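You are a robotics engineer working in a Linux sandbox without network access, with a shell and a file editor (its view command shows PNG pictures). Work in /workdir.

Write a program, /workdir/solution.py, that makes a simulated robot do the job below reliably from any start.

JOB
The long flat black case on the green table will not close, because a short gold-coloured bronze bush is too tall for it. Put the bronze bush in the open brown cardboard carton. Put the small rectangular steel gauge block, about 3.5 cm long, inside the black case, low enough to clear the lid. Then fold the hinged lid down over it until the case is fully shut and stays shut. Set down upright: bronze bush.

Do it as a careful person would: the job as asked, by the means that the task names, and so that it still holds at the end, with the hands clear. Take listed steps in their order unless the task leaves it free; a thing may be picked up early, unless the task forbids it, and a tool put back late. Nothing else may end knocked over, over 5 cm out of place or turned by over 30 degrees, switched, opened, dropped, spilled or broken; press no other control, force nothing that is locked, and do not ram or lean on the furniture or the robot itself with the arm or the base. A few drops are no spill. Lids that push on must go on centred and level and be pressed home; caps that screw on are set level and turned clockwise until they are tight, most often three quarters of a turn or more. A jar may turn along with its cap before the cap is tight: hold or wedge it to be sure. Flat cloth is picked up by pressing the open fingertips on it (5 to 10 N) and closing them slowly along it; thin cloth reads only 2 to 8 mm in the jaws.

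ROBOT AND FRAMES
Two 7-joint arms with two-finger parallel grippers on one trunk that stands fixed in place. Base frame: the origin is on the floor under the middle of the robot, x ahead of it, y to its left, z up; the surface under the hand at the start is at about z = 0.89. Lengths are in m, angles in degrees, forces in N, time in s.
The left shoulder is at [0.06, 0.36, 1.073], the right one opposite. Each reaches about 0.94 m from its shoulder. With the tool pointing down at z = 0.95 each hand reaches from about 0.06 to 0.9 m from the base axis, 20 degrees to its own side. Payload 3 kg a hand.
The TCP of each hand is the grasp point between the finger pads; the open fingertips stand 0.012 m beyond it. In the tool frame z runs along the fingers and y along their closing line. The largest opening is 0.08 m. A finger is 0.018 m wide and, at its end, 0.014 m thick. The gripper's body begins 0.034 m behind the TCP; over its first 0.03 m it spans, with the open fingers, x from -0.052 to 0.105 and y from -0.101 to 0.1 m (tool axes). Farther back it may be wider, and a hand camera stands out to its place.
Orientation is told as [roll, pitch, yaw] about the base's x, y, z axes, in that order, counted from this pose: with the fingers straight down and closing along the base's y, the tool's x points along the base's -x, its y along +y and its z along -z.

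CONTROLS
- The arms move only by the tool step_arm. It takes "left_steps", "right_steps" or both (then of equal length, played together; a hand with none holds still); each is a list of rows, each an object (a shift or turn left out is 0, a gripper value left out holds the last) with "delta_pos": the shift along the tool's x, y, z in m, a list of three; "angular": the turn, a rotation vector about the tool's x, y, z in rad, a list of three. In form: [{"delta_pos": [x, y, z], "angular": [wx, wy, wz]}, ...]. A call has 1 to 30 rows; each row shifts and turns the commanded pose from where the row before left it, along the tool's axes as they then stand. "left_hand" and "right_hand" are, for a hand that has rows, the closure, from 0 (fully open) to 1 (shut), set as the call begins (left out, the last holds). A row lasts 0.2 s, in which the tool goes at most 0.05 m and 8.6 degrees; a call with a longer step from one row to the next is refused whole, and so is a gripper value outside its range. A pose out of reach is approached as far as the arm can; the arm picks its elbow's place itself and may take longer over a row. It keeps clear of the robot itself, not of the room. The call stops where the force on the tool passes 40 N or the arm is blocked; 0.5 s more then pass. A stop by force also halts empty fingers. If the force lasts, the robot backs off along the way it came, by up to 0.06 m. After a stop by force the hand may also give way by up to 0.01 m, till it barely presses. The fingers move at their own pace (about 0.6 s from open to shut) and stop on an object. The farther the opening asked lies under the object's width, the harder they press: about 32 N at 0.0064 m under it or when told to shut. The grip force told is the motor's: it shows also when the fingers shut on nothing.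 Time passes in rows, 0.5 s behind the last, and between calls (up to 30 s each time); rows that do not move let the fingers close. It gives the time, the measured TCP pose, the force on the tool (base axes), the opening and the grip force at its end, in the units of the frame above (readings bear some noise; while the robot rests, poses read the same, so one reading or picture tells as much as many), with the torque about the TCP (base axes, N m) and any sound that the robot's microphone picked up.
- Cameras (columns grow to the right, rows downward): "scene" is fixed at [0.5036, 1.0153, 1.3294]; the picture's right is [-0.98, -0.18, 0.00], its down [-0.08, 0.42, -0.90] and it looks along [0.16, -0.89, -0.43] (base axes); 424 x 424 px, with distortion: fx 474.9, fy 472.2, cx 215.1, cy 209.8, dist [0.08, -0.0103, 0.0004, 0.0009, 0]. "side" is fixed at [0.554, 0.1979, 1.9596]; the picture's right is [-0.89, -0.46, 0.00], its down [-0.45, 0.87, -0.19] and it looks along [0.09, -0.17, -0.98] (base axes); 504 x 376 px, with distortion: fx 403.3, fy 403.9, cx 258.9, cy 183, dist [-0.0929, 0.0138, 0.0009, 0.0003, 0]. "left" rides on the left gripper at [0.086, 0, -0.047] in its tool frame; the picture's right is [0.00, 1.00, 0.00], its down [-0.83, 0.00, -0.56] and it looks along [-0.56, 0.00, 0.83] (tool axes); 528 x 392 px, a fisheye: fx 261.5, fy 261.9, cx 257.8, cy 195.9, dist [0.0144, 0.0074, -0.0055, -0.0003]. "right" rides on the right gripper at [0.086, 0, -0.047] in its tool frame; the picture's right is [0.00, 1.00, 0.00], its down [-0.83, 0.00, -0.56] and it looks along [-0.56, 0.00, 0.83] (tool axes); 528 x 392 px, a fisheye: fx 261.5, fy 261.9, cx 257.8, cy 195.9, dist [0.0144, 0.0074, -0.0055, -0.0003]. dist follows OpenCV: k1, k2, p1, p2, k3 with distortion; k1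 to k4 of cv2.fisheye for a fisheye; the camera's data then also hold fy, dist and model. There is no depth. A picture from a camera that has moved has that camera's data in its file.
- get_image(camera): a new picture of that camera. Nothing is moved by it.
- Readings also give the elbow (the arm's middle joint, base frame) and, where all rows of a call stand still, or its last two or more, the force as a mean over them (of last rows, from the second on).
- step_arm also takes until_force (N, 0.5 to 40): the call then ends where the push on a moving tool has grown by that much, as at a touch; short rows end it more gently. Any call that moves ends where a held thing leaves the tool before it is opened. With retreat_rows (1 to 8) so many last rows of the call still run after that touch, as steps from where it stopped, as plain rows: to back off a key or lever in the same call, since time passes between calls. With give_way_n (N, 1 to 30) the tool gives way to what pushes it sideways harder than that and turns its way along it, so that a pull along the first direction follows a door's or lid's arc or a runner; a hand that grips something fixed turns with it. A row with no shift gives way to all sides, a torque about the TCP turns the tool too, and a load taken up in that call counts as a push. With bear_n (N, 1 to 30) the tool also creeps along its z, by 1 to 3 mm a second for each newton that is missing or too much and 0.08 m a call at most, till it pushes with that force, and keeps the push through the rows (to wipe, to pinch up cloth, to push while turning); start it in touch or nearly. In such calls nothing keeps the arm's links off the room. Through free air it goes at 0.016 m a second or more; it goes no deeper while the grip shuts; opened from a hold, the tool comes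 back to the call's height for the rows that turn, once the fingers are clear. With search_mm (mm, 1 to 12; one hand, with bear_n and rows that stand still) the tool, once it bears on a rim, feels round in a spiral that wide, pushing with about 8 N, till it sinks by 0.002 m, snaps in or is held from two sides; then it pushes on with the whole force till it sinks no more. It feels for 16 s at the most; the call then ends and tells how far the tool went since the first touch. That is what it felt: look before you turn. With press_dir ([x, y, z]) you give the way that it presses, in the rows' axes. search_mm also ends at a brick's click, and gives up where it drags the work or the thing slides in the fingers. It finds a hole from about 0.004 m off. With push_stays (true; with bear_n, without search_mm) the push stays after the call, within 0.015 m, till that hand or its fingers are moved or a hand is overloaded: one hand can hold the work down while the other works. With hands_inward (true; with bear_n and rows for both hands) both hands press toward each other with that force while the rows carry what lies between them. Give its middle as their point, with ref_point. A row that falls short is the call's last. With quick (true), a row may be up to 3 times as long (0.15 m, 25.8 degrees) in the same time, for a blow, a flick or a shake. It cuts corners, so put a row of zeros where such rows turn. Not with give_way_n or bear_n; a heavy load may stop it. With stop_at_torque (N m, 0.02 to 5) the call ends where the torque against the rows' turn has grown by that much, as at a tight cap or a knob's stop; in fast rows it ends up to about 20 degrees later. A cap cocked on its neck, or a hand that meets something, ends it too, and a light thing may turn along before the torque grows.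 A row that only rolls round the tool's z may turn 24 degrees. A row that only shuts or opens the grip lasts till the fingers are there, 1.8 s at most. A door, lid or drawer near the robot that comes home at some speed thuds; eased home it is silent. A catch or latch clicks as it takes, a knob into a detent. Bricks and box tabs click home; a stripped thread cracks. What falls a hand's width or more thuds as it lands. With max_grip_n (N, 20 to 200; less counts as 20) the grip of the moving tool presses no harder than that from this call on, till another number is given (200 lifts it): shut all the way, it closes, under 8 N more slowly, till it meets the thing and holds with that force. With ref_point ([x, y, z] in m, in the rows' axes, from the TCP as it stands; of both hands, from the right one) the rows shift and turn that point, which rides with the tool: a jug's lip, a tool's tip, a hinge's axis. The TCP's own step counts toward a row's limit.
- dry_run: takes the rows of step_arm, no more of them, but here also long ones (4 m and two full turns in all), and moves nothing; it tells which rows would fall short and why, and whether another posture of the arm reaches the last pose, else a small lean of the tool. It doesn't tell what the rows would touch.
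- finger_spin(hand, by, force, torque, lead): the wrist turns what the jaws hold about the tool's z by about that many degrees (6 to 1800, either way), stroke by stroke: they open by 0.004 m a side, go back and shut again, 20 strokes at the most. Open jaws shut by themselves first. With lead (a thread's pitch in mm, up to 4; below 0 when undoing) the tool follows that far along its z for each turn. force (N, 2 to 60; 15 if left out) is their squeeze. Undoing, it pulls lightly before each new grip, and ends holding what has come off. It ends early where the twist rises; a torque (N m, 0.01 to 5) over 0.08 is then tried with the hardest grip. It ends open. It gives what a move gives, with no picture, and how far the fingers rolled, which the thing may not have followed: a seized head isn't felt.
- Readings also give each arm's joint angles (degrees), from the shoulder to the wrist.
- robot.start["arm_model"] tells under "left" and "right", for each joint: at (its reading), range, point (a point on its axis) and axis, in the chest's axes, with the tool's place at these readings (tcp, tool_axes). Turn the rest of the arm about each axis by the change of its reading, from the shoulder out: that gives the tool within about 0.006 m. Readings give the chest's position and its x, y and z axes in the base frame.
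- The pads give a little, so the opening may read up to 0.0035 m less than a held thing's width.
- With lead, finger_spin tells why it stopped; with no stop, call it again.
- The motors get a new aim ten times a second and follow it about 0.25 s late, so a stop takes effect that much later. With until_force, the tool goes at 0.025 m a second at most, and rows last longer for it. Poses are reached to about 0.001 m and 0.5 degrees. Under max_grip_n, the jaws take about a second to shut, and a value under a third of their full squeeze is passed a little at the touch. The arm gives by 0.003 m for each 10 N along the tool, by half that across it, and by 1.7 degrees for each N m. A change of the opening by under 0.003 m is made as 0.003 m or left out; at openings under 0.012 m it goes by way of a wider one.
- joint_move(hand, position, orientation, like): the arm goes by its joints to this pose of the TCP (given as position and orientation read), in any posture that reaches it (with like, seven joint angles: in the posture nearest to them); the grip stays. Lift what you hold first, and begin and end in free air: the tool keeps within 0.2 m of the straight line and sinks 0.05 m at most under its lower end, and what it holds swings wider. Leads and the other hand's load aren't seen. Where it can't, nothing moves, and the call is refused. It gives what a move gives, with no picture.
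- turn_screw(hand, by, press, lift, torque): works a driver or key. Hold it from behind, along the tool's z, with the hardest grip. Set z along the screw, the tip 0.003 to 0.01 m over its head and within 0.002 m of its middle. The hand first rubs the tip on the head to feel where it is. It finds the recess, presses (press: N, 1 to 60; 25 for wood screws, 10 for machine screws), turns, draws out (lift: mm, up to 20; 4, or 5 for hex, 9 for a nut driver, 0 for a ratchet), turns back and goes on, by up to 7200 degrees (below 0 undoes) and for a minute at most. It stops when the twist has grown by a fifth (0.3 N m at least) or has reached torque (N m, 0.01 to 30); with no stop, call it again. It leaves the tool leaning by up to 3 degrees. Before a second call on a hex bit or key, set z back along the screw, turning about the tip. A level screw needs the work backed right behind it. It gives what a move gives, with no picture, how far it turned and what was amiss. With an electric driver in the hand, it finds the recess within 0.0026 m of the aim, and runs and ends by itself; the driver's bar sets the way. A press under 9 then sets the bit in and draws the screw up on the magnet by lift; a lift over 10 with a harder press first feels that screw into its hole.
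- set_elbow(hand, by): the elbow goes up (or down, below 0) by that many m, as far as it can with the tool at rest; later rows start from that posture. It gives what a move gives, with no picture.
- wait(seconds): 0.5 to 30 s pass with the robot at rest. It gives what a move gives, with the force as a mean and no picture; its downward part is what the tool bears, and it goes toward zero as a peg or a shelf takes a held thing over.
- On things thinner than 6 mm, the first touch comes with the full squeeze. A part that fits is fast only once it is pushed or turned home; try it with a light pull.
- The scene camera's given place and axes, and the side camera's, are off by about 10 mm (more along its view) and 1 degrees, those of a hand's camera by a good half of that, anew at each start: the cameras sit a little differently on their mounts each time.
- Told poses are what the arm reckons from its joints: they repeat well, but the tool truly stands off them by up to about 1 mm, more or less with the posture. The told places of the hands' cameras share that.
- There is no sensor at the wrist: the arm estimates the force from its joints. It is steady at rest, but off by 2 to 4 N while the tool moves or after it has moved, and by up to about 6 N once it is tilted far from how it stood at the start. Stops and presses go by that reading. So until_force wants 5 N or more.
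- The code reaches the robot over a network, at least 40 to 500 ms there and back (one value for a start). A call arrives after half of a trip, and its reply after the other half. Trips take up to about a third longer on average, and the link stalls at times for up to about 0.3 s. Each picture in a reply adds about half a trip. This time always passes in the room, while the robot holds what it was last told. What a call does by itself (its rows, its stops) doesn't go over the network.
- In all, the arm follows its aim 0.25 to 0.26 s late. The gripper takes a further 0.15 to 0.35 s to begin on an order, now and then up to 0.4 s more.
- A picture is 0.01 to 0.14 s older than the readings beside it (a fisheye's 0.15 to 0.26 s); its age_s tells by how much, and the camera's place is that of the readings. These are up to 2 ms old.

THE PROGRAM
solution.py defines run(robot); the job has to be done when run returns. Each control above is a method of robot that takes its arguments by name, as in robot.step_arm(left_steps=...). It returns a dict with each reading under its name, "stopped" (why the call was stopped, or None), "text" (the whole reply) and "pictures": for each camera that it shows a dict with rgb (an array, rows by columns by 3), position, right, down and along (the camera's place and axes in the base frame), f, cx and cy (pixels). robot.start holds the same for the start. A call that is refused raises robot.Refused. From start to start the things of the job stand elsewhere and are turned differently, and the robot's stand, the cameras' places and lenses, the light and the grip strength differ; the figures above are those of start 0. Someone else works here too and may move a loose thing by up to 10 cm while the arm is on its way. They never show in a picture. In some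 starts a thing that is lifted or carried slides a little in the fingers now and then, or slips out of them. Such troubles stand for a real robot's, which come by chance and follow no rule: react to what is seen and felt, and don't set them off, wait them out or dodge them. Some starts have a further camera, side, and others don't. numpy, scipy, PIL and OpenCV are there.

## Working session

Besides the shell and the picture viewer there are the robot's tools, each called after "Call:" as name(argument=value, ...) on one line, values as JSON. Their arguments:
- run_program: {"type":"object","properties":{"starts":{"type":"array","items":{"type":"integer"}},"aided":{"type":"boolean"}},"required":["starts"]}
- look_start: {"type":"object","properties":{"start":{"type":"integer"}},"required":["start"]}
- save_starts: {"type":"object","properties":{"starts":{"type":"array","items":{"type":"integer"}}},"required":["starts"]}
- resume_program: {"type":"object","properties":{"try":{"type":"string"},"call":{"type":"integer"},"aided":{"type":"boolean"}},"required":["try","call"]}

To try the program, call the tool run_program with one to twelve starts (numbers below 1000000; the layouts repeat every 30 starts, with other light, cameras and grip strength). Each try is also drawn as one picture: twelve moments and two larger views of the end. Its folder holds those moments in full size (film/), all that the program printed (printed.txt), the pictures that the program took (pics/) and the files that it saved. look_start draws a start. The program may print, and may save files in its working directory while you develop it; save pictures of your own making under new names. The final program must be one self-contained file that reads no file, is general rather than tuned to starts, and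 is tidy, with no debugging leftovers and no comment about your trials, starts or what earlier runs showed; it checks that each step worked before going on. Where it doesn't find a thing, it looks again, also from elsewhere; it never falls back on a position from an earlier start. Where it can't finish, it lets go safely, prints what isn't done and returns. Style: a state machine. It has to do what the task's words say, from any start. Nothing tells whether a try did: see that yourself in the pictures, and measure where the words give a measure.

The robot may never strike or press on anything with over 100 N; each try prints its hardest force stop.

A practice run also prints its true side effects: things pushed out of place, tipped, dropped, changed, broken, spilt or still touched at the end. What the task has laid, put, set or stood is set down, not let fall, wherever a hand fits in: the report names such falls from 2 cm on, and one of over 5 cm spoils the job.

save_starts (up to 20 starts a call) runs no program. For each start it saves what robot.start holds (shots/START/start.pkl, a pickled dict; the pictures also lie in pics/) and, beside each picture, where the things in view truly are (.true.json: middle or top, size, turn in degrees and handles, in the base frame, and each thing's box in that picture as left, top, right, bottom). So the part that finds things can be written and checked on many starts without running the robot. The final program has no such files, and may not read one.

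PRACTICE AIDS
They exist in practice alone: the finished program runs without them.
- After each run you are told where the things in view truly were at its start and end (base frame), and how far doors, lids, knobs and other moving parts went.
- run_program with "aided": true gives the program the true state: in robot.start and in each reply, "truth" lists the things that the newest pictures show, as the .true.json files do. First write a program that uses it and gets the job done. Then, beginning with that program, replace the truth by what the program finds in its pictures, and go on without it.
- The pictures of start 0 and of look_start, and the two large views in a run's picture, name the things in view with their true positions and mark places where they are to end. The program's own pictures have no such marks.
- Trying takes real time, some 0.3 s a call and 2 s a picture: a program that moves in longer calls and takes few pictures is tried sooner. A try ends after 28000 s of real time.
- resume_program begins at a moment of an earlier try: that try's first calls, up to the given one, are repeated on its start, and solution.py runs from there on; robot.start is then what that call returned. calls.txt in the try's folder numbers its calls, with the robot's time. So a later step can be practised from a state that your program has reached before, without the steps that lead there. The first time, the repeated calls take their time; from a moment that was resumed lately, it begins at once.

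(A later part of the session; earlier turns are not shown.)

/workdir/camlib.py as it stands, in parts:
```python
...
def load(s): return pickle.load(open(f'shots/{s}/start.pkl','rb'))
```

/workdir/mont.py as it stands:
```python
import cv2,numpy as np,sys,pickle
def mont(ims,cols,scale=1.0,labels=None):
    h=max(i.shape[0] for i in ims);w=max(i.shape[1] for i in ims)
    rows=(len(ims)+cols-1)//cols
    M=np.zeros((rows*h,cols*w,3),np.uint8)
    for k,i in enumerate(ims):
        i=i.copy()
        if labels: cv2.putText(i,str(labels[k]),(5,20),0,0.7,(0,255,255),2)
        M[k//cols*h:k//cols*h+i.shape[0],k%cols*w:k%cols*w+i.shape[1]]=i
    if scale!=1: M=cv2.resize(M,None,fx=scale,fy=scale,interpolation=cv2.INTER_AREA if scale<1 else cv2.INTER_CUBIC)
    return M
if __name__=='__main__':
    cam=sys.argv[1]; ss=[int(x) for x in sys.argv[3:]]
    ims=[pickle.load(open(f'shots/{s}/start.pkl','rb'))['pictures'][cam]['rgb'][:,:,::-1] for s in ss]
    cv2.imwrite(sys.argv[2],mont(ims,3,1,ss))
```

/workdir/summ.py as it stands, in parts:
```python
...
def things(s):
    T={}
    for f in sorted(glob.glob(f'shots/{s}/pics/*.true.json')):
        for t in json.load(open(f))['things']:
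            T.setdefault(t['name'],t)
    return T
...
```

```bash
cd /workdir && cat collect.py dev.py t_find.py summ.py
```

```text
import pickle
def measured(r,s):
    return Pose(np.array(r[s+'_position']),Rotation.from_euler('xyz',r[s+'_orientation'],degrees=True).as_matrix()@np.diag([-1.,1,-1]))
def rows_between(a,b,n):
    out=[];prev=a
    for i in range(1,n+1):
        c=a.toward(b,i/n);out.append(dict(delta_pos=prev.to_local(c.p).tolist(),angular=prev.turn_to(c).tolist()));prev=c
    return out
def run(robot):
    cmd={s:measured(robot.start,s) for s in SIDES};st=dict(cmd)
    data=[(s,robot.start['pictures'][s],cmd[s].p,cmd[s].axes,robot.start['truth']) for s in SIDES]
    S={'left':np.array([.06,.36,1.073]),'right':np.array([.06,-.36,1.073])}
    def go(T):
        n=int(max(max(np.linalg.norm(T[s].p-cmd[s].p)/.045,np.degrees(np.linalg.norm(cmd[s].turn_to(T[s])))/8) for s in T))+1
        r=robot.step_arm(**{s+'_steps':rows_between(cmd[s],T[s],n) for s in T})
        for s in T:
            m=measured(r,s);e=np.linalg.norm(m.p-T[s].p)
            cmd[s]=T[s] if e<.005 else m
            if e>.003 or r['stopped']: print('short',s,e,r['stopped'])
        return r
    def pics(r,sides):
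        for s in sides:
            g=robot.get_image(camera=s);m=measured(r,s)
            data.append((s,g['pictures'][s],m.p,m.axes,g['truth']))
    for turn,rad,z in ((-70,.60,1.15),(0,.66,1.13),(70,.62,1.15)):
        T={}
        for s in SIDES:
            az=azimuth(st[s].p-S[s]);p=S[s]+rad*heading(az);p[2]=z
            T[s]=Pose(p,tool_axes(az+90+turn*(1 if s=='right' else -1)))
        # keep the hands apart
        d=T['left'].p-T['right'].p;g=np.linalg.norm(d)
        if g<.36:
            T['left']=T['left'].shifted(unit(d)*(.36-g)/2);T['right']=T['right'].shifted(-unit(d)*(.36-g)/2)
        pics(go(T),SIDES)
    blk=[t for d in data for t in d[4] if t['name']=='gauge block']
    if blk:
        b=np.array(blk[-1]['centre']);s=min(SIDES,key=lambda s:np.linalg.norm(b-S[s]));o=[x for x in SIDES if x!=s][0]
        p=S[o]+.36*heading(25 if o=='left' else -25);p[2]=1.25
        go({o:Pose(p,tool_axes(90))})
        az=azimuth(b-S[s]);rad=np.linalg.norm((b-S[s])[:2])
        for turn,z,off in ((70,1.07,.03),(0,1.05,.06),(-70,1.07,.03)):
            cl=az+90+turn*(1 if s=='right' else -1)
            p=b+off*heading(cl+90);p[2]=z
            lean=0
            if rad>.72: lean=min(35,(rad-.70)*200);p=p-heading(az)*(rad-.72)*.5
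            A=Rotation.from_rotvec(-np.radians(lean)*heading(az+90)).as_matrix()@tool_axes(cl)
            pics(go({s:Pose(p,A)}),[s])
    pickle.dump((data,{k:v for k,v in robot.start.items() if k not in('pictures',)},{k:v for k,v in robot.start['pictures'].items() if k not in SIDES}),open('data.pkl','wb'))
import glob,pickle,time,sys
exec(''.join(open(f).read() for f in sorted(glob.glob('/workdir/src/p*.py'))))
from mont import mont
def load_views(f):
    D=pickle.load(open(f,'rb'))[0];cams={s:Camera() for s in SIDES};T={}
    V=[View(cams[d[0]],d[1],Pose(d[2],d[3]),0.08) for d in D]
    for d in D:
        for t in d[4]: T[t['name']]=t
    return V,cams,T
def load_cal(f):
    import os
    V,cams,T=load_views(f);m=f.replace('/s','/m')
    if not os.path.exists(m):
        calibrate(V[:8]);pickle.dump({s:cams[s].mount for s in SIDES},open(m,'wb'))
    for s,x in pickle.load(open(m,'rb')).items(): cams[s].mount=x
    return V,cams,T
def err(th,t,off,per): return 'None' if th is None else '(%.1f %.1f %.1f)'%((th.x-t['centre'][0])*1e3,(th.y-t['centre'][1])*1e3,wrap(th.yaw-t['yaw']-off,per))
from dev import *
ims=[]
for f in (sys.argv[1:] or sorted(glob.glob('data/s*.pkl'))):
    V,cams,T=load_cal(f);t=time.time();W=V[:8]
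    case=find_case(W);carton=find_carton(W,case.solids())
    tab=Table.seen_in(W,case.solids()+carton.solids());S=Scene(tab,case,carton)
    print(f,'case',err(case,T['black gauge case'],-90,360),'%.1f'%case.lid,'carton',err(carton,T['open parts carton'],0,180),'%.1fs'%(time.time()-t))
    for kind,n,off,zone,vs in ((Bush,'bronze bush',0,case,W),(Bush,'bronze bush',0,carton,W),(Bush,'bronze bush',0,None,W),(Block,'gauge block',90,None,W),(Block,'gauge block',90,None,V[8:]),(Block,'gauge block',90,case,W),(Block,'gauge block',90,carton,W)):
        t=time.time();out=[]
        for q,sc in S.search(kind,vs,zone)[:3]:
            true=np.hypot(*(np.array(T[n]['centre'][:2])-[q.x,q.y]))<.02
            out.append(('*%s h%.3f '%(err(q,T[n],off,180),q.height) if true else '[%.2f %.2f] '%(q.x,q.y))+'%.2f'%sc)
        print('   ',n[-5:],type(zone).__name__[:4],', '.join(out))
    im=np.zeros(tab.grid.shape+(3,),np.uint8);im[tab.top]=(60,60,60);im[tab.room>0]=(0,120,0);im[tab.room>.04]=(0,200,0)
    for (h,d),c in zip(tab.clutter,((200,200,200),(0,0,255),(255,100,0))): im[d==0]=c
    g,fr=S.free_floor(W);im[g.read(fr,tab.grid.points())>0]=(0,120,200);im[g.read(fr,tab.grid.points())>.05]=(0,220,255)
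    cv2.circle(im,tuple(tab.grid.cell(np.array(T['gauge block']['centre'])).astype(int)),3,(255,0,255),-1)
    cv2.polylines(im,[cv2.convexHull(tab.grid.cell(case.body().corners()).astype(np.int32))],True,(255,255,0))
    ims.append(im[::-1,100:].copy())
cv2.imwrite('pics/a.png',mont(ims,3 if len(ims)<=6 else 6,1.2 if len(ims)<=6 else .8))
import json,glob,pickle,sys
import numpy as np
def things(s):
    T={}
    for f in sorted(glob.glob(f'shots/{s}/pics/*.true.json')):
        for t in json.load(open(f))['things']:
            T.setdefault(t['name'],t)
    return T
if __name__=='__main__':
  for s in range(30):
    try: st=pickle.load(open(f'shots/{s}/start.pkl','rb'))
    except Exception: continue
    T=things(s)
    print('==',s,list(st['pictures']),st['left_position'],st['right_position'],st['chest position'])
    for n,t in T.items():
        if n in('bronze bush','gauge block','black gauge case','open parts carton','marker pen'):
            print('   ',n,t['centre'],t['size'],t['yaw'],t['tilt'],t['foot_top_z'])
        elif n=='gauge case lid':
            print('   ',n,t['centre'],t['handles'],t['axis'],t['pivot'],t['now'],t['shut_open'])
    print('    others:',[(n,t.get('centre')) for n,t in T.items() if n not in('bronze bush','gauge block','black gauge case','open parts carton','marker pen','gauge case lid','parts carton','gauge case')])
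```

```bash
cd /workdir && python3 summ.py | cut -c1-260 | head -60; python3 - <<'E'
import pickle
st=pickle.load(open('/workdir/shots/0/start.pkl','rb'))
print(st.keys())
import json
print(json.dumps(st['arm_model'])[:2500])
E
```

```text
== 0 ['scene', 'right', 'left', 'side'] [0.4766, 0.2569, 1.1721] [0.5295, -0.2541, 1.183] [-0.0002, 0.0, 1.0731]
    bronze bush [0.659, -0.065, 0.906] [0.023, 0.023, 0.025] 90.0 0 [0.894, 0.919]
    gauge block [0.909, 0.204, 0.897] [0.009, 0.035, 0.014] -111.0 0 [0.89, 0.904]
    gauge case lid [0.664, -0.134, 0.955] [[0.812, -0.128, 0.955]] [1.0, 0.05, 0.0] [0.662, -0.115, 0.908] 105.0 [0.0, 105.0]
    black gauge case [0.659, -0.065, 0.899] [0.1, 0.28, 0.018] 93.0 0 [0.89, 0.908]
    marker pen [0.751, 0.321, 0.902] [0.135, 0.02, 0.018] 116.0 0 [0.893, 0.911]
    open parts carton [0.742, 0.42, 0.92] [0.36, 0.17, 0.06] 93.0 0 [0.89, 0.95]
    others: [('red clipboard clip', [0.573, -0.182, 0.901]), ('red clipboard', [0.559, -0.312, 0.896]), ('job list sheet', [0.559, -0.325, 0.893]), ('packing list sheet', [0.861, -0.341, 0.89])]
== 1 ['scene', 'right', 'left', 'side'] [0.5623, 0.1535, 1.1978] [0.5366, -0.3174, 1.2121] [-0.0, 0.0, 1.0728]
    bronze bush [0.659, -0.065, 0.906] [0.023, 0.023, 0.025] 90.0 0 [0.894, 0.919]
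    gauge block [0.734, -0.161, 0.897] [0.009, 0.035, 0.014] -43.0 0 [0.89, 0.904]
    gauge case lid [0.664, -0.134, 0.955] [[0.812, -0.128, 0.955]] [1.0, 0.05, 0.0] [0.662, -0.115, 0.908] 105.0 [0.0, 105.0]
    black gauge case [0.659, -0.065, 0.899] [0.1, 0.28, 0.018] 93.0 0 [0.89, 0.908]
    marker pen [0.73, 0.359, 0.902] [0.135, 0.02, 0.018] 98.0 0 [0.893, 0.911]
    others: [('job list sheet', [0.559, -0.325, 0.893]), ('red clipboard', [0.559, -0.313, 0.896]), ('red clipboard clip', [0.573, -0.182, 0.901])]
== 2 ['scene', 'right', 'left', 'side'] [0.4916, 0.2974, 1.2176] [0.6183, -0.2334, 1.2088] [-0.0002, 0.0001, 1.073]
    bronze bush [0.659, -0.015, 0.906] [0.023, 0.023, 0.025] 90.0 0 [0.894, 0.919]
    gauge block [0.787, 0.173, 0.897] [0.009, 0.035, 0.014] 106.0 0 [0.89, 0.904]
    gauge case lid [0.664, -0.084, 0.955] [[0.812, -0.078, 0.955]] [1.0, 0.05, 0.0] [0.662, -0.065, 0.908] 105.0 [0.0, 105.0]
    open parts carton [0.665, 0.399, 0.92] [0.36, 0.17, 0.06] 158.0 0 [0.89, 0.95]
    black gauge case [0.659, -0.015, 0.899] [0.1, 0.28, 0.018] 93.0 0 [0.89, 0.908]
    marker pen [0.759, 0.366, 0.902] [0.135, 0.02, 0.018] -179.0 0 [0.893, 0.911]
    others: [('red clipboard', [0.559, -0.262, 0.896]), ('job list sheet', [0.559, -0.275, 0.893]), ('red clipboard clip', [0.573, -0.132, 0.901]), ('packing list sheet', [0.861, -0.291, 0.89]), ('stores slip', [0.859, -0.048, 0.89])]
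== 3 ['scene', 'right', 'left', 'side'] [0.5992, 0.3523, 1.1728] [0.6099, -0.1934, 1.127] [0.0001, 0.0, 1.0729]
    bronze bush [0.659, -0.015, 0.906] [0.023, 0.023, 0.025] 90.0 0 [0.894, 0.919]
    gauge block [0.902, 0.113, 0.897] [0.009, 0.035, 0.014] 27.0 0 [0.89, 0.904]
    gauge case lid [0.664, -0.084, 0.955] [[0.812, -0.078, 0.955]] [1.0, 0.05, 0.0] [0.662, -0.065, 0.908] 105.0 [0.0, 105.0]
    black gauge case [0.659, -0.015, 0.899] [0.1, 0.28, 0.018] 93.0 0 [0.89, 0.908]
    open parts carton [0.632, 0.504, 0.92] [0.36, 0.17, 0.06] -134.0 0 [0.89, 0.95]
    marker pen [0.697, 0.58, 0.902] [0.135, 0.02, 0.018] -111.0 0 [0.893, 0.911]
    others: [('red clipboard clip', [0.573, -0.132, 0.901]), ('red clipboard', [0.559, -0.262, 0.896]), ('job list sheet', [0.559, -0.275, 0.893]), ('packing list sheet', [0.861, -0.291, 0.89]), ('stores slip', [0.859, -0.048, 0.89])]
== 4 ['scene', 'right', 'left', 'side'] [0.4903, 0.2106, 1.173] [0.5519, -0.2671, 1.2156] [-0.0, -0.0, 1.0727]
    bronze bush [0.709, -0.065, 0.906] [0.023, 0.023, 0.025] 90.0 0 [0.894, 0.919]
    gauge block [0.912, 0.213, 0.897] [0.009, 0.035, 0.014] -157.0 0 [0.89, 0.904]
    gauge case lid [0.714, -0.134, 0.955] [[0.862, -0.128, 0.955]] [1.0, 0.05, 0.0] [0.712, -0.115, 0.908] 105.0 [0.0, 105.0]
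    open parts carton [0.635, 0.324, 0.92] [0.36, 0.17, 0.06] -81.0 0 [0.89, 0.95]
    marker pen [0.614, 0.422, 0.902] [0.135, 0.02, 0.018] -58.0 0 [0.893, 0.911]
    black gauge case [0.709, -0.065, 0.899] [0.1, 0.28, 0.018] 93.0 0 [0.89, 0.908]
    others: [('red clipboard', [0.609, -0.312, 0.896]), ('job list sheet', [0.609, -0.325, 0.893]), ('red clipboard clip', [0.623, -0.182, 0.901])]
== 5 ['scene', 'right', 'left', 'side'] [0.6522, 0.2361, 1.2172] [0.5363, -0.2563, 1.2214] [-0.0, -0.0, 1.073]
    bronze bush [0.659, -0.065, 0.906] [0.023, 0.023, 0.025] 90.0 0 [0.894, 0.919]
    gauge block [0.833, 0.116, 0.897] [0.009, 0.035, 0.014] 20.0 0 [0.89, 0.904]
    gauge case lid [0.664, -0.134, 0.955] [[0.812, -0.128, 0.955]] [1.0, 0.05, 0.0] [0.662, -0.115, 0.908] 105.0 [0.0, 105.0]
    open parts carton [0.62, 0.244, 0.92] [0.36, 0.17, 0.06] -90.0 0 [0.89, 0.95]
    marker pen [0.614, 0.344, 0.902] [0.135, 0.02, 0.018] -67.0 0 [0.893, 0.911]
    black gauge case [0.659, -0.065, 0.899] [0.1, 0.28, 0.018] 93.0 0 [0.89, 0.908]
    others: [('red clipboard clip', [0.573, -0.182, 0.901]), ('red clipboard', [0.559, -0.312, 0.896]), ('job list sheet', [0.559, -0.325, 0.893])]
== 6 ['scene', 'right', 'left', 'side'] [0.5725, 0.3325, 1.2321] [0.6367, -0.261, 1.2022] [-0.0001, 0.0, 1.0728]
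    bronze bush [0.659, -0.015, 0.906] [0.023, 0.023, 0.025] 90.0 0 [0.894, 0.919]
    gauge block [0.859, 0.21, 0.897] [0.009, 0.035, 0.014] -91.0 0 [0.89, 0.904]
    gauge case lid [0.664, -0.084, 0.955] [[0.812, -0.078, 0.955]] [1.0, 0.05, 0.0] [0.662, -0.065, 0.908] 105.0 [0.0, 105.0]
    open parts carton [0.551, 0.272, 0.92] [0.36, 0.17, 0.06] 85.0 0 [0.89, 0.95]
    marker pen [0.548, 0.172, 0.902] [0.135, 0.02, 0.018] 108.0 0 [0.893, 0.911]
    black gauge case [0.659, -0.015, 0.899] [0.1, 0.28, 0.018] 93.0 0 [0.89, 0.908]
    others: [('job list sheet', [0.559, -0.275, 0.893]), ('red clipboard', [0.559, -0.263, 0.896]), ('red clipboard clip', [0.573, -0.132, 0.901]), ('packing list sheet', [0.86, -0.292, 0.89]), ('stores slip', [0.859, -0.048, 0.89])]
== 7 ['scene', 'right', 'left', 'side'] [0.5092, 0.1657, 1.1949] [0.4799, -0.2215, 1.1749] [-0.0, 0.0001, 1.0731]
    bronze bush [0.659, -0.065, 0.906] [0.023, 0.023, 0.025] 90.0 0 [0.894, 0.919]
    gauge block [0.784, -0.153, 0.897] [0.009, 0.035, 0.014] -172.0 0 [0.89, 0.904]
    gauge case lid [0.664, -0.134, 0.955] [[0.812, -0.128, 0.955]] [1.0, 0.05, 0.0] [0.662, -0.115, 0.908] 105.0 [0.0, 105.0]
    open parts carton [0.696, 0.291, 0.92] [0.36, 0.17, 0.06] 177.0 0 [0.89, 0.95]
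dict_keys(['stopped', 'text', 't', 'left_position', 'left_orientation', 'left_ft_force', 'left_torque', 'left_gripper_width', 'left_grasp_force', 'left_joint angles', 'left_elbow', 'right_position', 'right_orientation', 'right_ft_force', 'right_torque', 'right_gripper_width', 'right_grasp_force', 'right_joint angles', 'right_elbow', 'chest position', 'chest axes', 'pictures', 'arm_model'])
{"left": {"at": [5.18, -23.86, 7.4, 128.11, 3.1, 75.59, 11.2], "range": [[-164.0, 164.0], [-99.0, 99.0], [-164.0, 164.0], [6.0, 174.0], [-164.0, 164.0], [-33.0, 179.0], [-209.0, 119.0]], "point": [[0.06, 0.36, 0.0], [0.06, 0.36, 0.0], [-0.0673, 0.3715, 0.289], [0.0062, 0.3542, 0.3221], [0.3904, 0.2738, 0.3063], [0.3904, 0.2738, 0.3063], [0.4767, 0.2567, 0.1993]], "axis": [[0.0, 0.0, -1.0], [0.0903, 0.9959, 0.0], [0.4029, -0.0365, -0.9145], [0.2068, 0.977, 0.0521], [-0.9502, 0.1878, 0.2488], [0.1939, 0.981, -0.0002], [0.0, 0.0002, 1.0]], "slides": [false, false, false, false, false, false, false], "tcp": [0.4767, 0.2567, 0.0993], "tool_axes": [[-1.0, -0.0004, 0.0], [-0.0004, 1.0, -0.0002], [0.0, -0.0002, -1.0]]}, "right": {"at": [6.36, -14.65, 5.6, 118.11, 1.54, 76.4, 11.44], "range": [[-164.0, 164.0], [-99.0, 99.0], [-164.0, 164.0], [6.0, 174.0], [-164.0, 164.0], [-33.0, 179.0], [-209.0, 119.0]], "point": [[0.06, -0.36, 0.0], [0.06, -0.36, 0.0], [-0.0194, -0.3689, 0.3057], [0.0586, -0.352, 0.3265], [0.443, -0.2721, 0.3169], [0.443, -0.2721, 0.3169], [0.5294, -0.2545, 0.21]], "axis": [[0.0, 0.0, 1.0], [-0.1108, 0.9938, 0.0], [-0.2514, -0.028, 0.9675], [-0.2042, 0.9786, -0.0247], [0.9529, 0.1929, -0.2338], [-0.1981, 0.9802, 0.0015], [0.001, 0.0017, -1.0]], "slides": [false, false, false, false, false, false, false], "tcp": [0.5295, -0.2543, 0.11], "tool_axes": [[-1.0, 0.0002, -0.001], [0.0002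, 1.0, 0.0017], [0.001, 0.0017, -1.0]]}}Traceback (most recent call last):
  File "/workdir/summ.py", line 20, in <module>
    print('    others:',[(n,t.get('centre')) for n,t in T.items() if n not in('bronze bush','gauge block','black gauge case','open parts carton','marker pen','gauge case lid','parts carton','gauge case')])
    ~~~~~^^^^^^^^^^^^^^^^^^^^^^^^^^^^^^^^^^^^^^^^^^^^^^^^^^^^^^^^^^^^^^^^^^^^^^^^^^^^^^^^^^^^^^^^^^^^^^^^^^^^^^^^^^^^^^^^^^^^^^^^^^^^^^^^^^^^^^^^^^^^^^^^^^^^^^^^^^^^^^^^^^^^^^^^^^^^^^^^^^^^^^^^^^^^^^^^^^^^
BrokenPipeError: [Errno 32] Broken pipe
```

```bash
cd /workdir && python3 - <<'E'
from summ import *
for s in range(30):
    T=things(s);st=pickle.load(open(f'shots/{s}/start.pkl','rb'))
    c=T['black gauge case'];b=T.get('gauge block');k=T.get('open parts carton')
    yaw=np.radians(c['yaw']-90);u=np.array([np.cos(yaw),np.sin(yaw)]);v=np.array([-u[1],u[0]])
    d=np.array(b['centre'][:2])-c['centre'][:2]
    print(s,'case',c['centre'][:2],round(c['yaw']-90),'blk',b['centre'][:2],round(b['yaw']+90)%180,'uv',np.round([d@u,d@v],3),'RL %.3f %.3f'%(np.hypot(b['centre'][0]-.06,b['centre'][1]+.36),np.hypot(b['centre'][0]-.06,b['centre'][1]-.36)),'carton',k['centre'][:2],round(k['yaw']),'side' in st['pictures'], np.round(st['left_position'],2),np.round(st['right_position'],2))
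E
```

```text
0 case [0.659, -0.065] 3 blk [0.909, 0.204] 159 uv [0.264 0.256] RL 1.019 0.863 carton [0.742, 0.42] 93 True [0.48 0.26 1.17] [ 0.53 -0.25  1.18]Traceback (most recent call last):
  File "<stdin>", line 7, in <module>
TypeError: 'NoneType' object is not subscriptable
```

View /workdir/start0/pics/000_side.png

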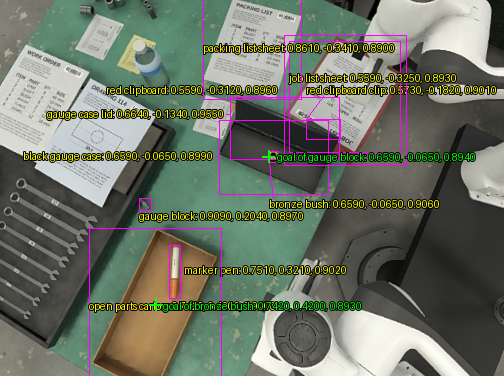

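```bash
cd /workdir && cat > lay.py <<'E'
from summ import *
def layout(s):
    T=things(s);st=pickle.load(open(f'shots/{s}/start.pkl','rb'))
    return T,st
if __name__=='__main__':
  for s in range(30):
    T,st=layout(s)
    c=T['black gauge case'];b=T.get('gauge block');k=T.get('open parts carton');p=T.get('marker pen')
    yaw=np.radians(c['yaw']-90);u=np.array([np.cos(yaw),np.sin(yaw)]);v=np.array([-u[1],u[0]])
    o=f"{s} case {c['centre'][:2]} {round(c['yaw']-90)}"
    if b:
        d=np.array(b['centre'][:2])-c['centre'][:2]
        o+=f" blk {b['centre'][:2]} {round(b['yaw']+90)%180} uv {np.round([d@u,d@v],3)}"+' R %.3f L %.3f'%(np.hypot(b['centre'][0]-.06,b['centre'][1]+.36),np.hypot(b['centre'][0]-.06,b['centre'][1]-.36))
    if k: o+=f" carton {k['centre'][:2]} {round(k['yaw'])%180}"
    if p: o+=f" pen {p['centre'][:2]}"
    print(o)
E
python3 lay.py; cat exp_base.py; cat runs/004_start0/printed.txt | head -60
```

```text
0 case [0.659, -0.065] 3 blk [0.909, 0.204] 159 uv [0.264 0.256] R 1.019 L 0.863 carton [0.742, 0.42] 93 pen [0.751, 0.321]
1 case [0.659, -0.065] 3 blk [0.734, -0.161] 47 uv [ 0.07 -0.1 ] R 0.703 L 0.852 pen [0.73, 0.359]
2 case [0.659, -0.015] 3 blk [0.787, 0.173] 16 uv [0.138 0.181] R 0.901 L 0.751 carton [0.665, 0.399] 158 pen [0.759, 0.366]
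3 case [0.659, -0.015] 3 blk [0.902, 0.113] 117 uv [0.249 0.115] R 0.966 L 0.877 carton [0.632, 0.504] 46 pen [0.697, 0.58]
4 case [0.709, -0.065] 3 blk [0.912, 0.213] 113 uv [0.217 0.267] R 1.027 L 0.865 carton [0.635, 0.324] 99 pen [0.614, 0.422]
5 case [0.659, -0.065] 3 blk [0.833, 0.116] 110 uv [0.183 0.172] R 0.908 L 0.811 carton [0.62, 0.244] 90 pen [0.614, 0.344]
6 case [0.659, -0.015] 3 blk [0.859, 0.21] 179 uv [0.212 0.214] R 0.981 L 0.813 carton [0.551, 0.272] 85 pen [0.548, 0.172]
7 case [0.659, -0.065] 3 blk [0.784, -0.153] 98 uv [ 0.12  -0.094] R 0.753 L 0.887 carton [0.696, 0.291] 177 pen [0.796, 0.291]
8 case [0.709, -0.015] 3 blk [0.885, 0.271] 155 uv [0.191 0.276] R 1.039 L 0.830 carton [0.771, 0.482] 91
9 case [0.659, -0.065] 3 blk [0.864, 0.148] 0 uv [0.216 0.202] R 0.951 L 0.831 carton [0.635, 0.398] 19 pen [0.728, 0.435]
10 case [0.659, -0.065] 3 blk [0.835, 0.081] 172 uv [0.183 0.137] R 0.892 L 0.824 carton [0.638, 0.397] 75 pen [0.659, 0.495]
11 case [0.42, -0.513] -42 blk [0.632, -0.492] 119 uv [0.143 0.157] R 0.587 L 1.026 carton [0.745, -0.139] 1 pen [0.645, -0.146]
12 case [0.659, -0.015] 3 blk [0.924, 0.032] 110 uv [0.267 0.033] R 0.949 L 0.924 carton [0.573, 0.271] 68 pen [0.541, 0.177]
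13 case [0.659, -0.065] 3 blk [0.794, 0.037] 35 uv [0.14  0.095] R 0.834 L 0.802 carton [0.658, 0.183] 179 pen [0.558, 0.179]
14 case [0.659, -0.065] 3 blk [0.714, 0.044] 141 uv [0.061 0.106] R 0.769 L 0.726 carton [0.565, 0.281] 106 pen [0.533, 0.376]
15 case [0.659, -0.065] 3 blk [0.868, 0.131] 69 uv [0.219 0.185] R 0.945 L 0.840 carton [0.652, 0.455] 138 pen [0.574, 0.518]
16 case [0.709, -0.065] 3 blk [0.898, -0.171] 25 uv [ 0.183 -0.116] R 0.859 L 0.992 carton [0.719, 0.4] 100 pen [0.697, 0.498]
17 case [0.659, -0.065] 3 blk [0.719, 0.208] 175 uv [0.074 0.269] R 0.870 L 0.676 carton [0.646, 0.429] 107 pen [0.612, 0.523]
18 case [0.659, -0.065] 3 blk [0.899, 0.025] 130 uv [0.244 0.077] R 0.923 L 0.903 carton [0.691, 0.157] 4 pen [0.79, 0.169]
19 case [0.659, -0.015] 3 blk [0.807, 0.216] 86 uv [0.16  0.223] R 0.943 L 0.761 carton [0.6, 0.298] 77 pen [0.583, 0.199]
20 case [0.659, -0.065] 3 blk [0.822, 0.111] 129 uv [0.172 0.167] R 0.896 L 0.802 carton [0.6, 0.42] 131
21 case [0.659, -0.065] 3 blk [0.907, 0.147] 87 uv [0.259 0.199] R 0.987 L 0.873 carton [0.612, 0.34] 93 pen [0.623, 0.241]
22 case [0.659, -0.115] 3 blk [0.71, -0.018] 170 uv [0.056 0.094] R 0.734 L 0.752 carton [0.763, 0.36] 85 pen [0.759, 0.26]
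23 case [0.659, -0.015] 3 blk [0.662, 0.073] 8 uv [0.008 0.088] R 0.742 L 0.667
24 case [0.709, -0.065] 3 blk [0.708, 0.027] 98 uv [0.004 0.092] R 0.755 L 0.729 carton [0.636, 0.251] 93 pen [0.647, 0.152]
25 case [0.659, -0.165] 3 blk [0.756, -0.249] 0 uv [ 0.092 -0.089] R 0.705 L 0.925 carton [0.666, 0.236] 130 pen [0.734, 0.163]
26 case [0.659, -0.115] 3 blk [0.869, 0.185] 17 uv [0.225 0.289] R 0.975 L 0.828 carton [0.68, 0.405] 122 pen [0.737, 0.323]
27 case [0.659, -0.015] 3 blk [0.769, 0.081] 36 uv [0.115 0.09 ] R 0.835 L 0.762 carton [0.682, 0.243] 7 pen [0.584, 0.225]
28 case [0.709, -0.065] 3 blk [0.852, 0.159] 19 uv [0.155 0.216] R 0.947 L 0.817 carton [0.694, 0.466] 80 pen [0.705, 0.565]
29 case [0.659, -0.065] 3 blk [0.76, 0.067] 93 uv [0.108 0.127] R 0.820 L 0.759 carton [0.56, 0.383] 90 pen [0.565, 0.283]
import numpy as np, cv2, pickle, time
from scipy.spatial.transform import Rotation as Rot
R0=np.diag([-1.,1,-1])
def rpy2R(o): return Rot.from_euler('xyz',o,degrees=True).as_matrix()@R0
def ori(yaw,lean=0,toward=0):
    # hand body leans toward azimuth `toward`
    a=np.radians(toward)
    return Rot.from_rotvec(np.radians(lean)*np.array([-np.sin(a),np.cos(a),0])).as_matrix()@Rot.from_euler('z',yaw,degrees=True).as_matrix()@R0
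class B:
    def __init__(s,robot):
        s.r=robot; s.last=robot.start; s.n=0; s.cmd={h:s.pose(h) for h in ('left','right')}
    def pose(s,h): return np.array(s.last[h+'_position']),rpy2R(s.last[h+'_orientation'])
    def rows(s,h,way,step=0.045,ang=8):
        p,R=s.cmd[h];out=[]
        for q,Q in way:
            q=np.array(q,float)
            rv=Rot.from_matrix(R.T@Q).as_rotvec()
            n=int(max(1,np.ceil(np.linalg.norm(q-p)/step),np.ceil(np.degrees(np.linalg.norm(rv))/ang)))
            d=(q-p)/n
            for i in range(n):
                out.append(dict(delta_pos=(R.T@d).tolist(),angular=(rv/n).tolist()))
                R=R@Rot.from_rotvec(rv/n).as_matrix()
            p=q
        return out
    def go(s,h,way,step=0.045,ang=8,grip=None,**kw):
        rows=s.rows(h,way,step,ang)
        for i in range(0,len(rows),30):
            a={h+'_steps':rows[i:i+30]}
            if grip is not None: a[h+'_hand']=grip
            s.last=s.r.step_arm(**a,**kw)
            if s.last['stopped']: break
        l=s.last
        s.cmd[h]=(np.array(way[-1][0],float),way[-1][1])
        if l['stopped'] or (np.linalg.norm(s.pose(h)[0]-s.cmd[h][0])>0.005 and np.linalg.norm(l[h+'_ft_force'])<7): s.cmd[h]=s.pose(h)
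        ex={k:v for k,v in l.items() if not k.startswith(('left_','right_','chest')) and k not in('t','text','stopped','pictures','truth') and 'joints allow' not in k and 'stops so' not in k}
        print(h,'want',np.round(way[-1][0],4),'got',l[h+'_position'],'F',l[h+'_ft_force'],'w',l[h+'_gripper_width'],l[h+'_grasp_force'],'t',l['t'],'stop',(l['stopped'] or '')[:60],ex)
        return l
    def pic(s,cam):
        r=s.r.get_image(camera=cam); s.n+=1
        pickle.dump((r,s.last),open(f'img{s.n:02d}_{cam}.pkl','wb'))
        return r
def truth(r,name):
    for t in r.get('truth',[]):
        if t['name']==name: return t

def frame(st):
    T=truth(st,'black gauge case');c=np.array(T['centre']);a=np.radians(T['yaw']-90)
    U=np.array([np.cos(a),np.sin(a),0]);V=np.array([-np.sin(a),np.cos(a),0]);Z=np.array([0,0,1.])
    return (lambda u,v,z: np.array([c[0],c[1],0])+u*U+v*V+z*Z),T['yaw']
def lidstate(b):
    r=b.r.get_image(camera='side');a=truth(r,'gauge case lid');c=truth(r,'black gauge case')
    print('      LID',a and a['now'],c and (c['centre'],c['yaw'],c['tilt']))
right want [ 0.45 -0.45  1.2 ] got [0.45, -0.4508, 1.2003] F [0.3, 1.0, 0.9] w 0.0799 0.1 t 1.6 stop  {}
left want [ 0.659 -0.065  0.912] got [0.659, -0.0656, 0.912] F [-1.9, -1.5, 2.8] w 0.052 0.2 t 5.4 stop  {}
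left want [ 0.659 -0.065  0.912] got [0.6591, -0.0651, 0.9122] F [-1.7, -1.6, 1.2] w 0.0236 31.8 t 7.2 stop  {}
left want [0.722 0.45  0.922] got [0.7219, 0.4493, 0.9233] F [-1.2, -0.9, 2.3] w 0.0238 31.5 t 10.9 stop  {}
left want [0.722 0.45  0.905] got [0.7219, 0.4496, 0.9179] F [1.1, -2.8, 3.4] w 0.0238 32.1 t 12.6 stop stopped in row 5 (left hand): the force on the tool changed  {'stopped in row 5 (left hand)': "the force on the tool changed by as much as was asked; the commanded pose now lies on the row's line, as far along as the tool got"}
left want [0.7219 0.4496 0.9179] got [0.7218, 0.4496, 0.9179] F [-0.2, -1.9, 1.5] w 0.0477 0.1 t 14.4 stop  {}
left want [0.45 0.45 1.2 ] got [0.45, 0.4504, 1.199] F [-0.5, -0.5, 0.8] w 0.0477 0.0 t 18.2 stop  {}
right want [ 0.665  -0.1798  1.08  ] got [0.6651, -0.1797, 1.0809] F [-1.0, 0.1, -0.6] w 0.0 22.9 t 21.2 stop  {}
right want [ 0.665  -0.1798  1.    ] got [0.6648, -0.1798, 1.0007] F [-0.4, 0.1, 0.3] w 0.0 22.5 t 22.3 stop  {}
right want [ 0.6635 -0.1505  1.0016] got [0.6638, -0.1494, 1.0026] F [-0.8, -1.0, -0.6] w 0.0 22.4 t 24.6 stop  {}
      LID 98.6 ([0.659, -0.065, 0.899], 93.0, 0)
right want [ 0.6627 -0.1359  1.005 ] got [0.6629, -0.1357, 1.0054] F [0.2, -0.7, -0.6] w 0.0 22.6 t 26.1 stop  {}
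      LID 90.5 ([0.659, -0.065, 0.899], 93.0, 0)
right want [ 0.6615 -0.1135  1.0052] got [0.6619, -0.1134, 1.0056] F [-1.4, -1.5, -1.0] w 0.0 22.1 t 28.0 stop  {}
      LID 75.6 ([0.659, -0.065, 0.899], 93.0, 0)
right want [ 0.6622 -0.1255  1.0058] got [0.6624, -0.1253, 1.0059] F [-1.1, 0.9, -1.8] w 0.0 21.9 t 29.4 stop  {}
      LID 75.6 ([0.659, -0.065, 0.899], 93.0, 0)
right want [ 0.6604 -0.0919  0.9996] got [0.6605, -0.0925, 0.9997] F [-2.1, -1.8, -1.5] w 0.0 22.4 t 34.6 stop  {}
      LID 60.5 ([0.659, -0.065, 0.899], 93.0, 0)
right want [ 0.6594 -0.0724  0.9886] got [0.6593, -0.0721, 0.9892] F [-0.8, -0.3, -0.7] w 0.0 22.5 t 36.5 stop  {}
      LID 4.4 ([0.659, -0.065, 0.899], 93.0, 0)
right want [ 0.6599 -0.0824  0.9951] got [0.6604, -0.0819, 0.9957] F [-0.8, -0.9, -0.5] w 0.0 22.7 t 37.9 stop  {}
      LID 4.4 ([0.659, -0.065, 0.899], 93.0, 0)
right want [ 0.6585 -0.0564  0.9729] got [0.6586, -0.0558, 0.9734] F [-1.2, 0.0, -0.1] w 0.0 22.8 t 43.1 stop  {}
      LID 4.4 ([0.659, -0.065, 0.899], 93.0, 0)
right want [ 0.658  -0.045   0.9536] got [0.6582, -0.0445, 0.9542] F [1.1, -0.2, 0.4] w 0.0 22.5 t 45.0 stop  {}
      LID 4.4 ([0.659, -0.065, 0.899], 93.0, 0)
right want [ 0.6582 -0.0505  0.9643] got [0.6585, -0.0506, 0.9648] F [-1.3, 0.6, -2.6] w 0.0 22.9 t 46.3 stop  {}
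      LID 4.4 ([0.659, -0.065, 0.899], 93.0, 0)
right want [ 0.6578 -0.0415  0.9437] got [0.658, -0.0409, 0.9448] F [0.7, 0.6, 1.1] w 0.0 22.5 t 50.9 stop  {}
      LID 4.4 ([0.659, -0.065, 0.899], 93.0, 0)
right want [ 0.6576 -0.039   0.936 ] got [0.658, -0.0392, 0.9383] F [1.0, -1.3, 2.7] w 0.0 23.0 t 52.6 stop  {}
      LID 3.8 ([0.659, -0.065, 0.899], 93.0, 0)
right want [ 0.6576 -0.039   0.934 ] got [0.6581, -0.0388, 0.9375] F [-1.4, -1.3, 5.7] w 0.0 22.4 t 53.8 stop  {}
      LID 3.1 ([0.659, -0.065, 0.899], 93.0, 0)
right want [ 0.6576 -0.039   0.932 ] got [0.6581, -0.0386, 0.9363] F [-1.6, -1.1, 6.4] w 0.0 22.3 t 54.9 stop  {}
      LID 2.3 ([0.659, -0.065, 0.899], 93.0, 0)
right want [ 0.6576 -0.039   0.93  ] got [0.658, -0.0382, 0.934] F [-1.4, -1.4, 6.6] w 0.0 22.1 t 56.0 stop  {}
      LID 0.9 ([0.659, -0.065, 0.899], 93.0, 0)
right want [ 0.6576 -0.039   0.928 ] got [0.6582, -0.0381, 0.933] F [-2.3, 0.3, 7.5] w 0.0 22.4 t 57.1 stop  {'heard': 'click'}
      LID 0.1 ([0.659, -0.065, 0.899], 93.0, 0)
right want [ 0.6576 -0.039   0.926 ] got [0.6582, -0.0381, 0.9329] F [-3.6, -0.6, 11.3] w 0.0 22.4 t 58.2 stop  {}
      LID -0.0 ([0.659, -0.065, 0.899], 93.0, 0)
right want [ 0.659 -0.065  1.1  ] got [0.659, -0.065, 1.1014] F [1.4, 0.2, -1.2] w 0.0 22.8 t 59.8 stop  {}
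      LID -0.0 ([0.659, -0.065, 0.899], 93.0, 0)
```

```bash
cd /workdir && cat mont.py; cat > t_show.py <<'E'
from dev import *
f=sys.argv[1];idx=[int(a) for a in sys.argv[2:]]
D=pickle.load(open(f,'rb'))[0]
cv2.imwrite('pics/a.png',mont([D[i][1]['rgb'][:,:,::-1].copy() for i in idx],2,1.4))
E
python3 t_show.py data/s12.pkl 4 8 9 10
```

```text
import cv2,numpy as np,sys,pickle
def mont(ims,cols,scale=1.0,labels=None):
    h=max(i.shape[0] for i in ims);w=max(i.shape[1] for i in ims)
    rows=(len(ims)+cols-1)//cols
    M=np.zeros((rows*h,cols*w,3),np.uint8)
    for k,i in enumerate(ims):
        i=i.copy()
        if labels: cv2.putText(i,str(labels[k]),(5,20),0,0.7,(0,255,255),2)
        M[k//cols*h:k//cols*h+i.shape[0],k%cols*w:k%cols*w+i.shape[1]]=i
    if scale!=1: M=cv2.resize(M,None,fx=scale,fy=scale,interpolation=cv2.INTER_AREA if scale<1 else cv2.INTER_CUBIC)
    return M
if __name__=='__main__':
    cam=sys.argv[1]; ss=[int(x) for x in sys.argv[3:]]
    ims=[pickle.load(open(f'shots/{s}/start.pkl','rb'))['pictures'][cam]['rgb'][:,:,::-1] for s in ss]
    cv2.imwrite(sys.argv[2],mont(ims,3,1,ss))
```

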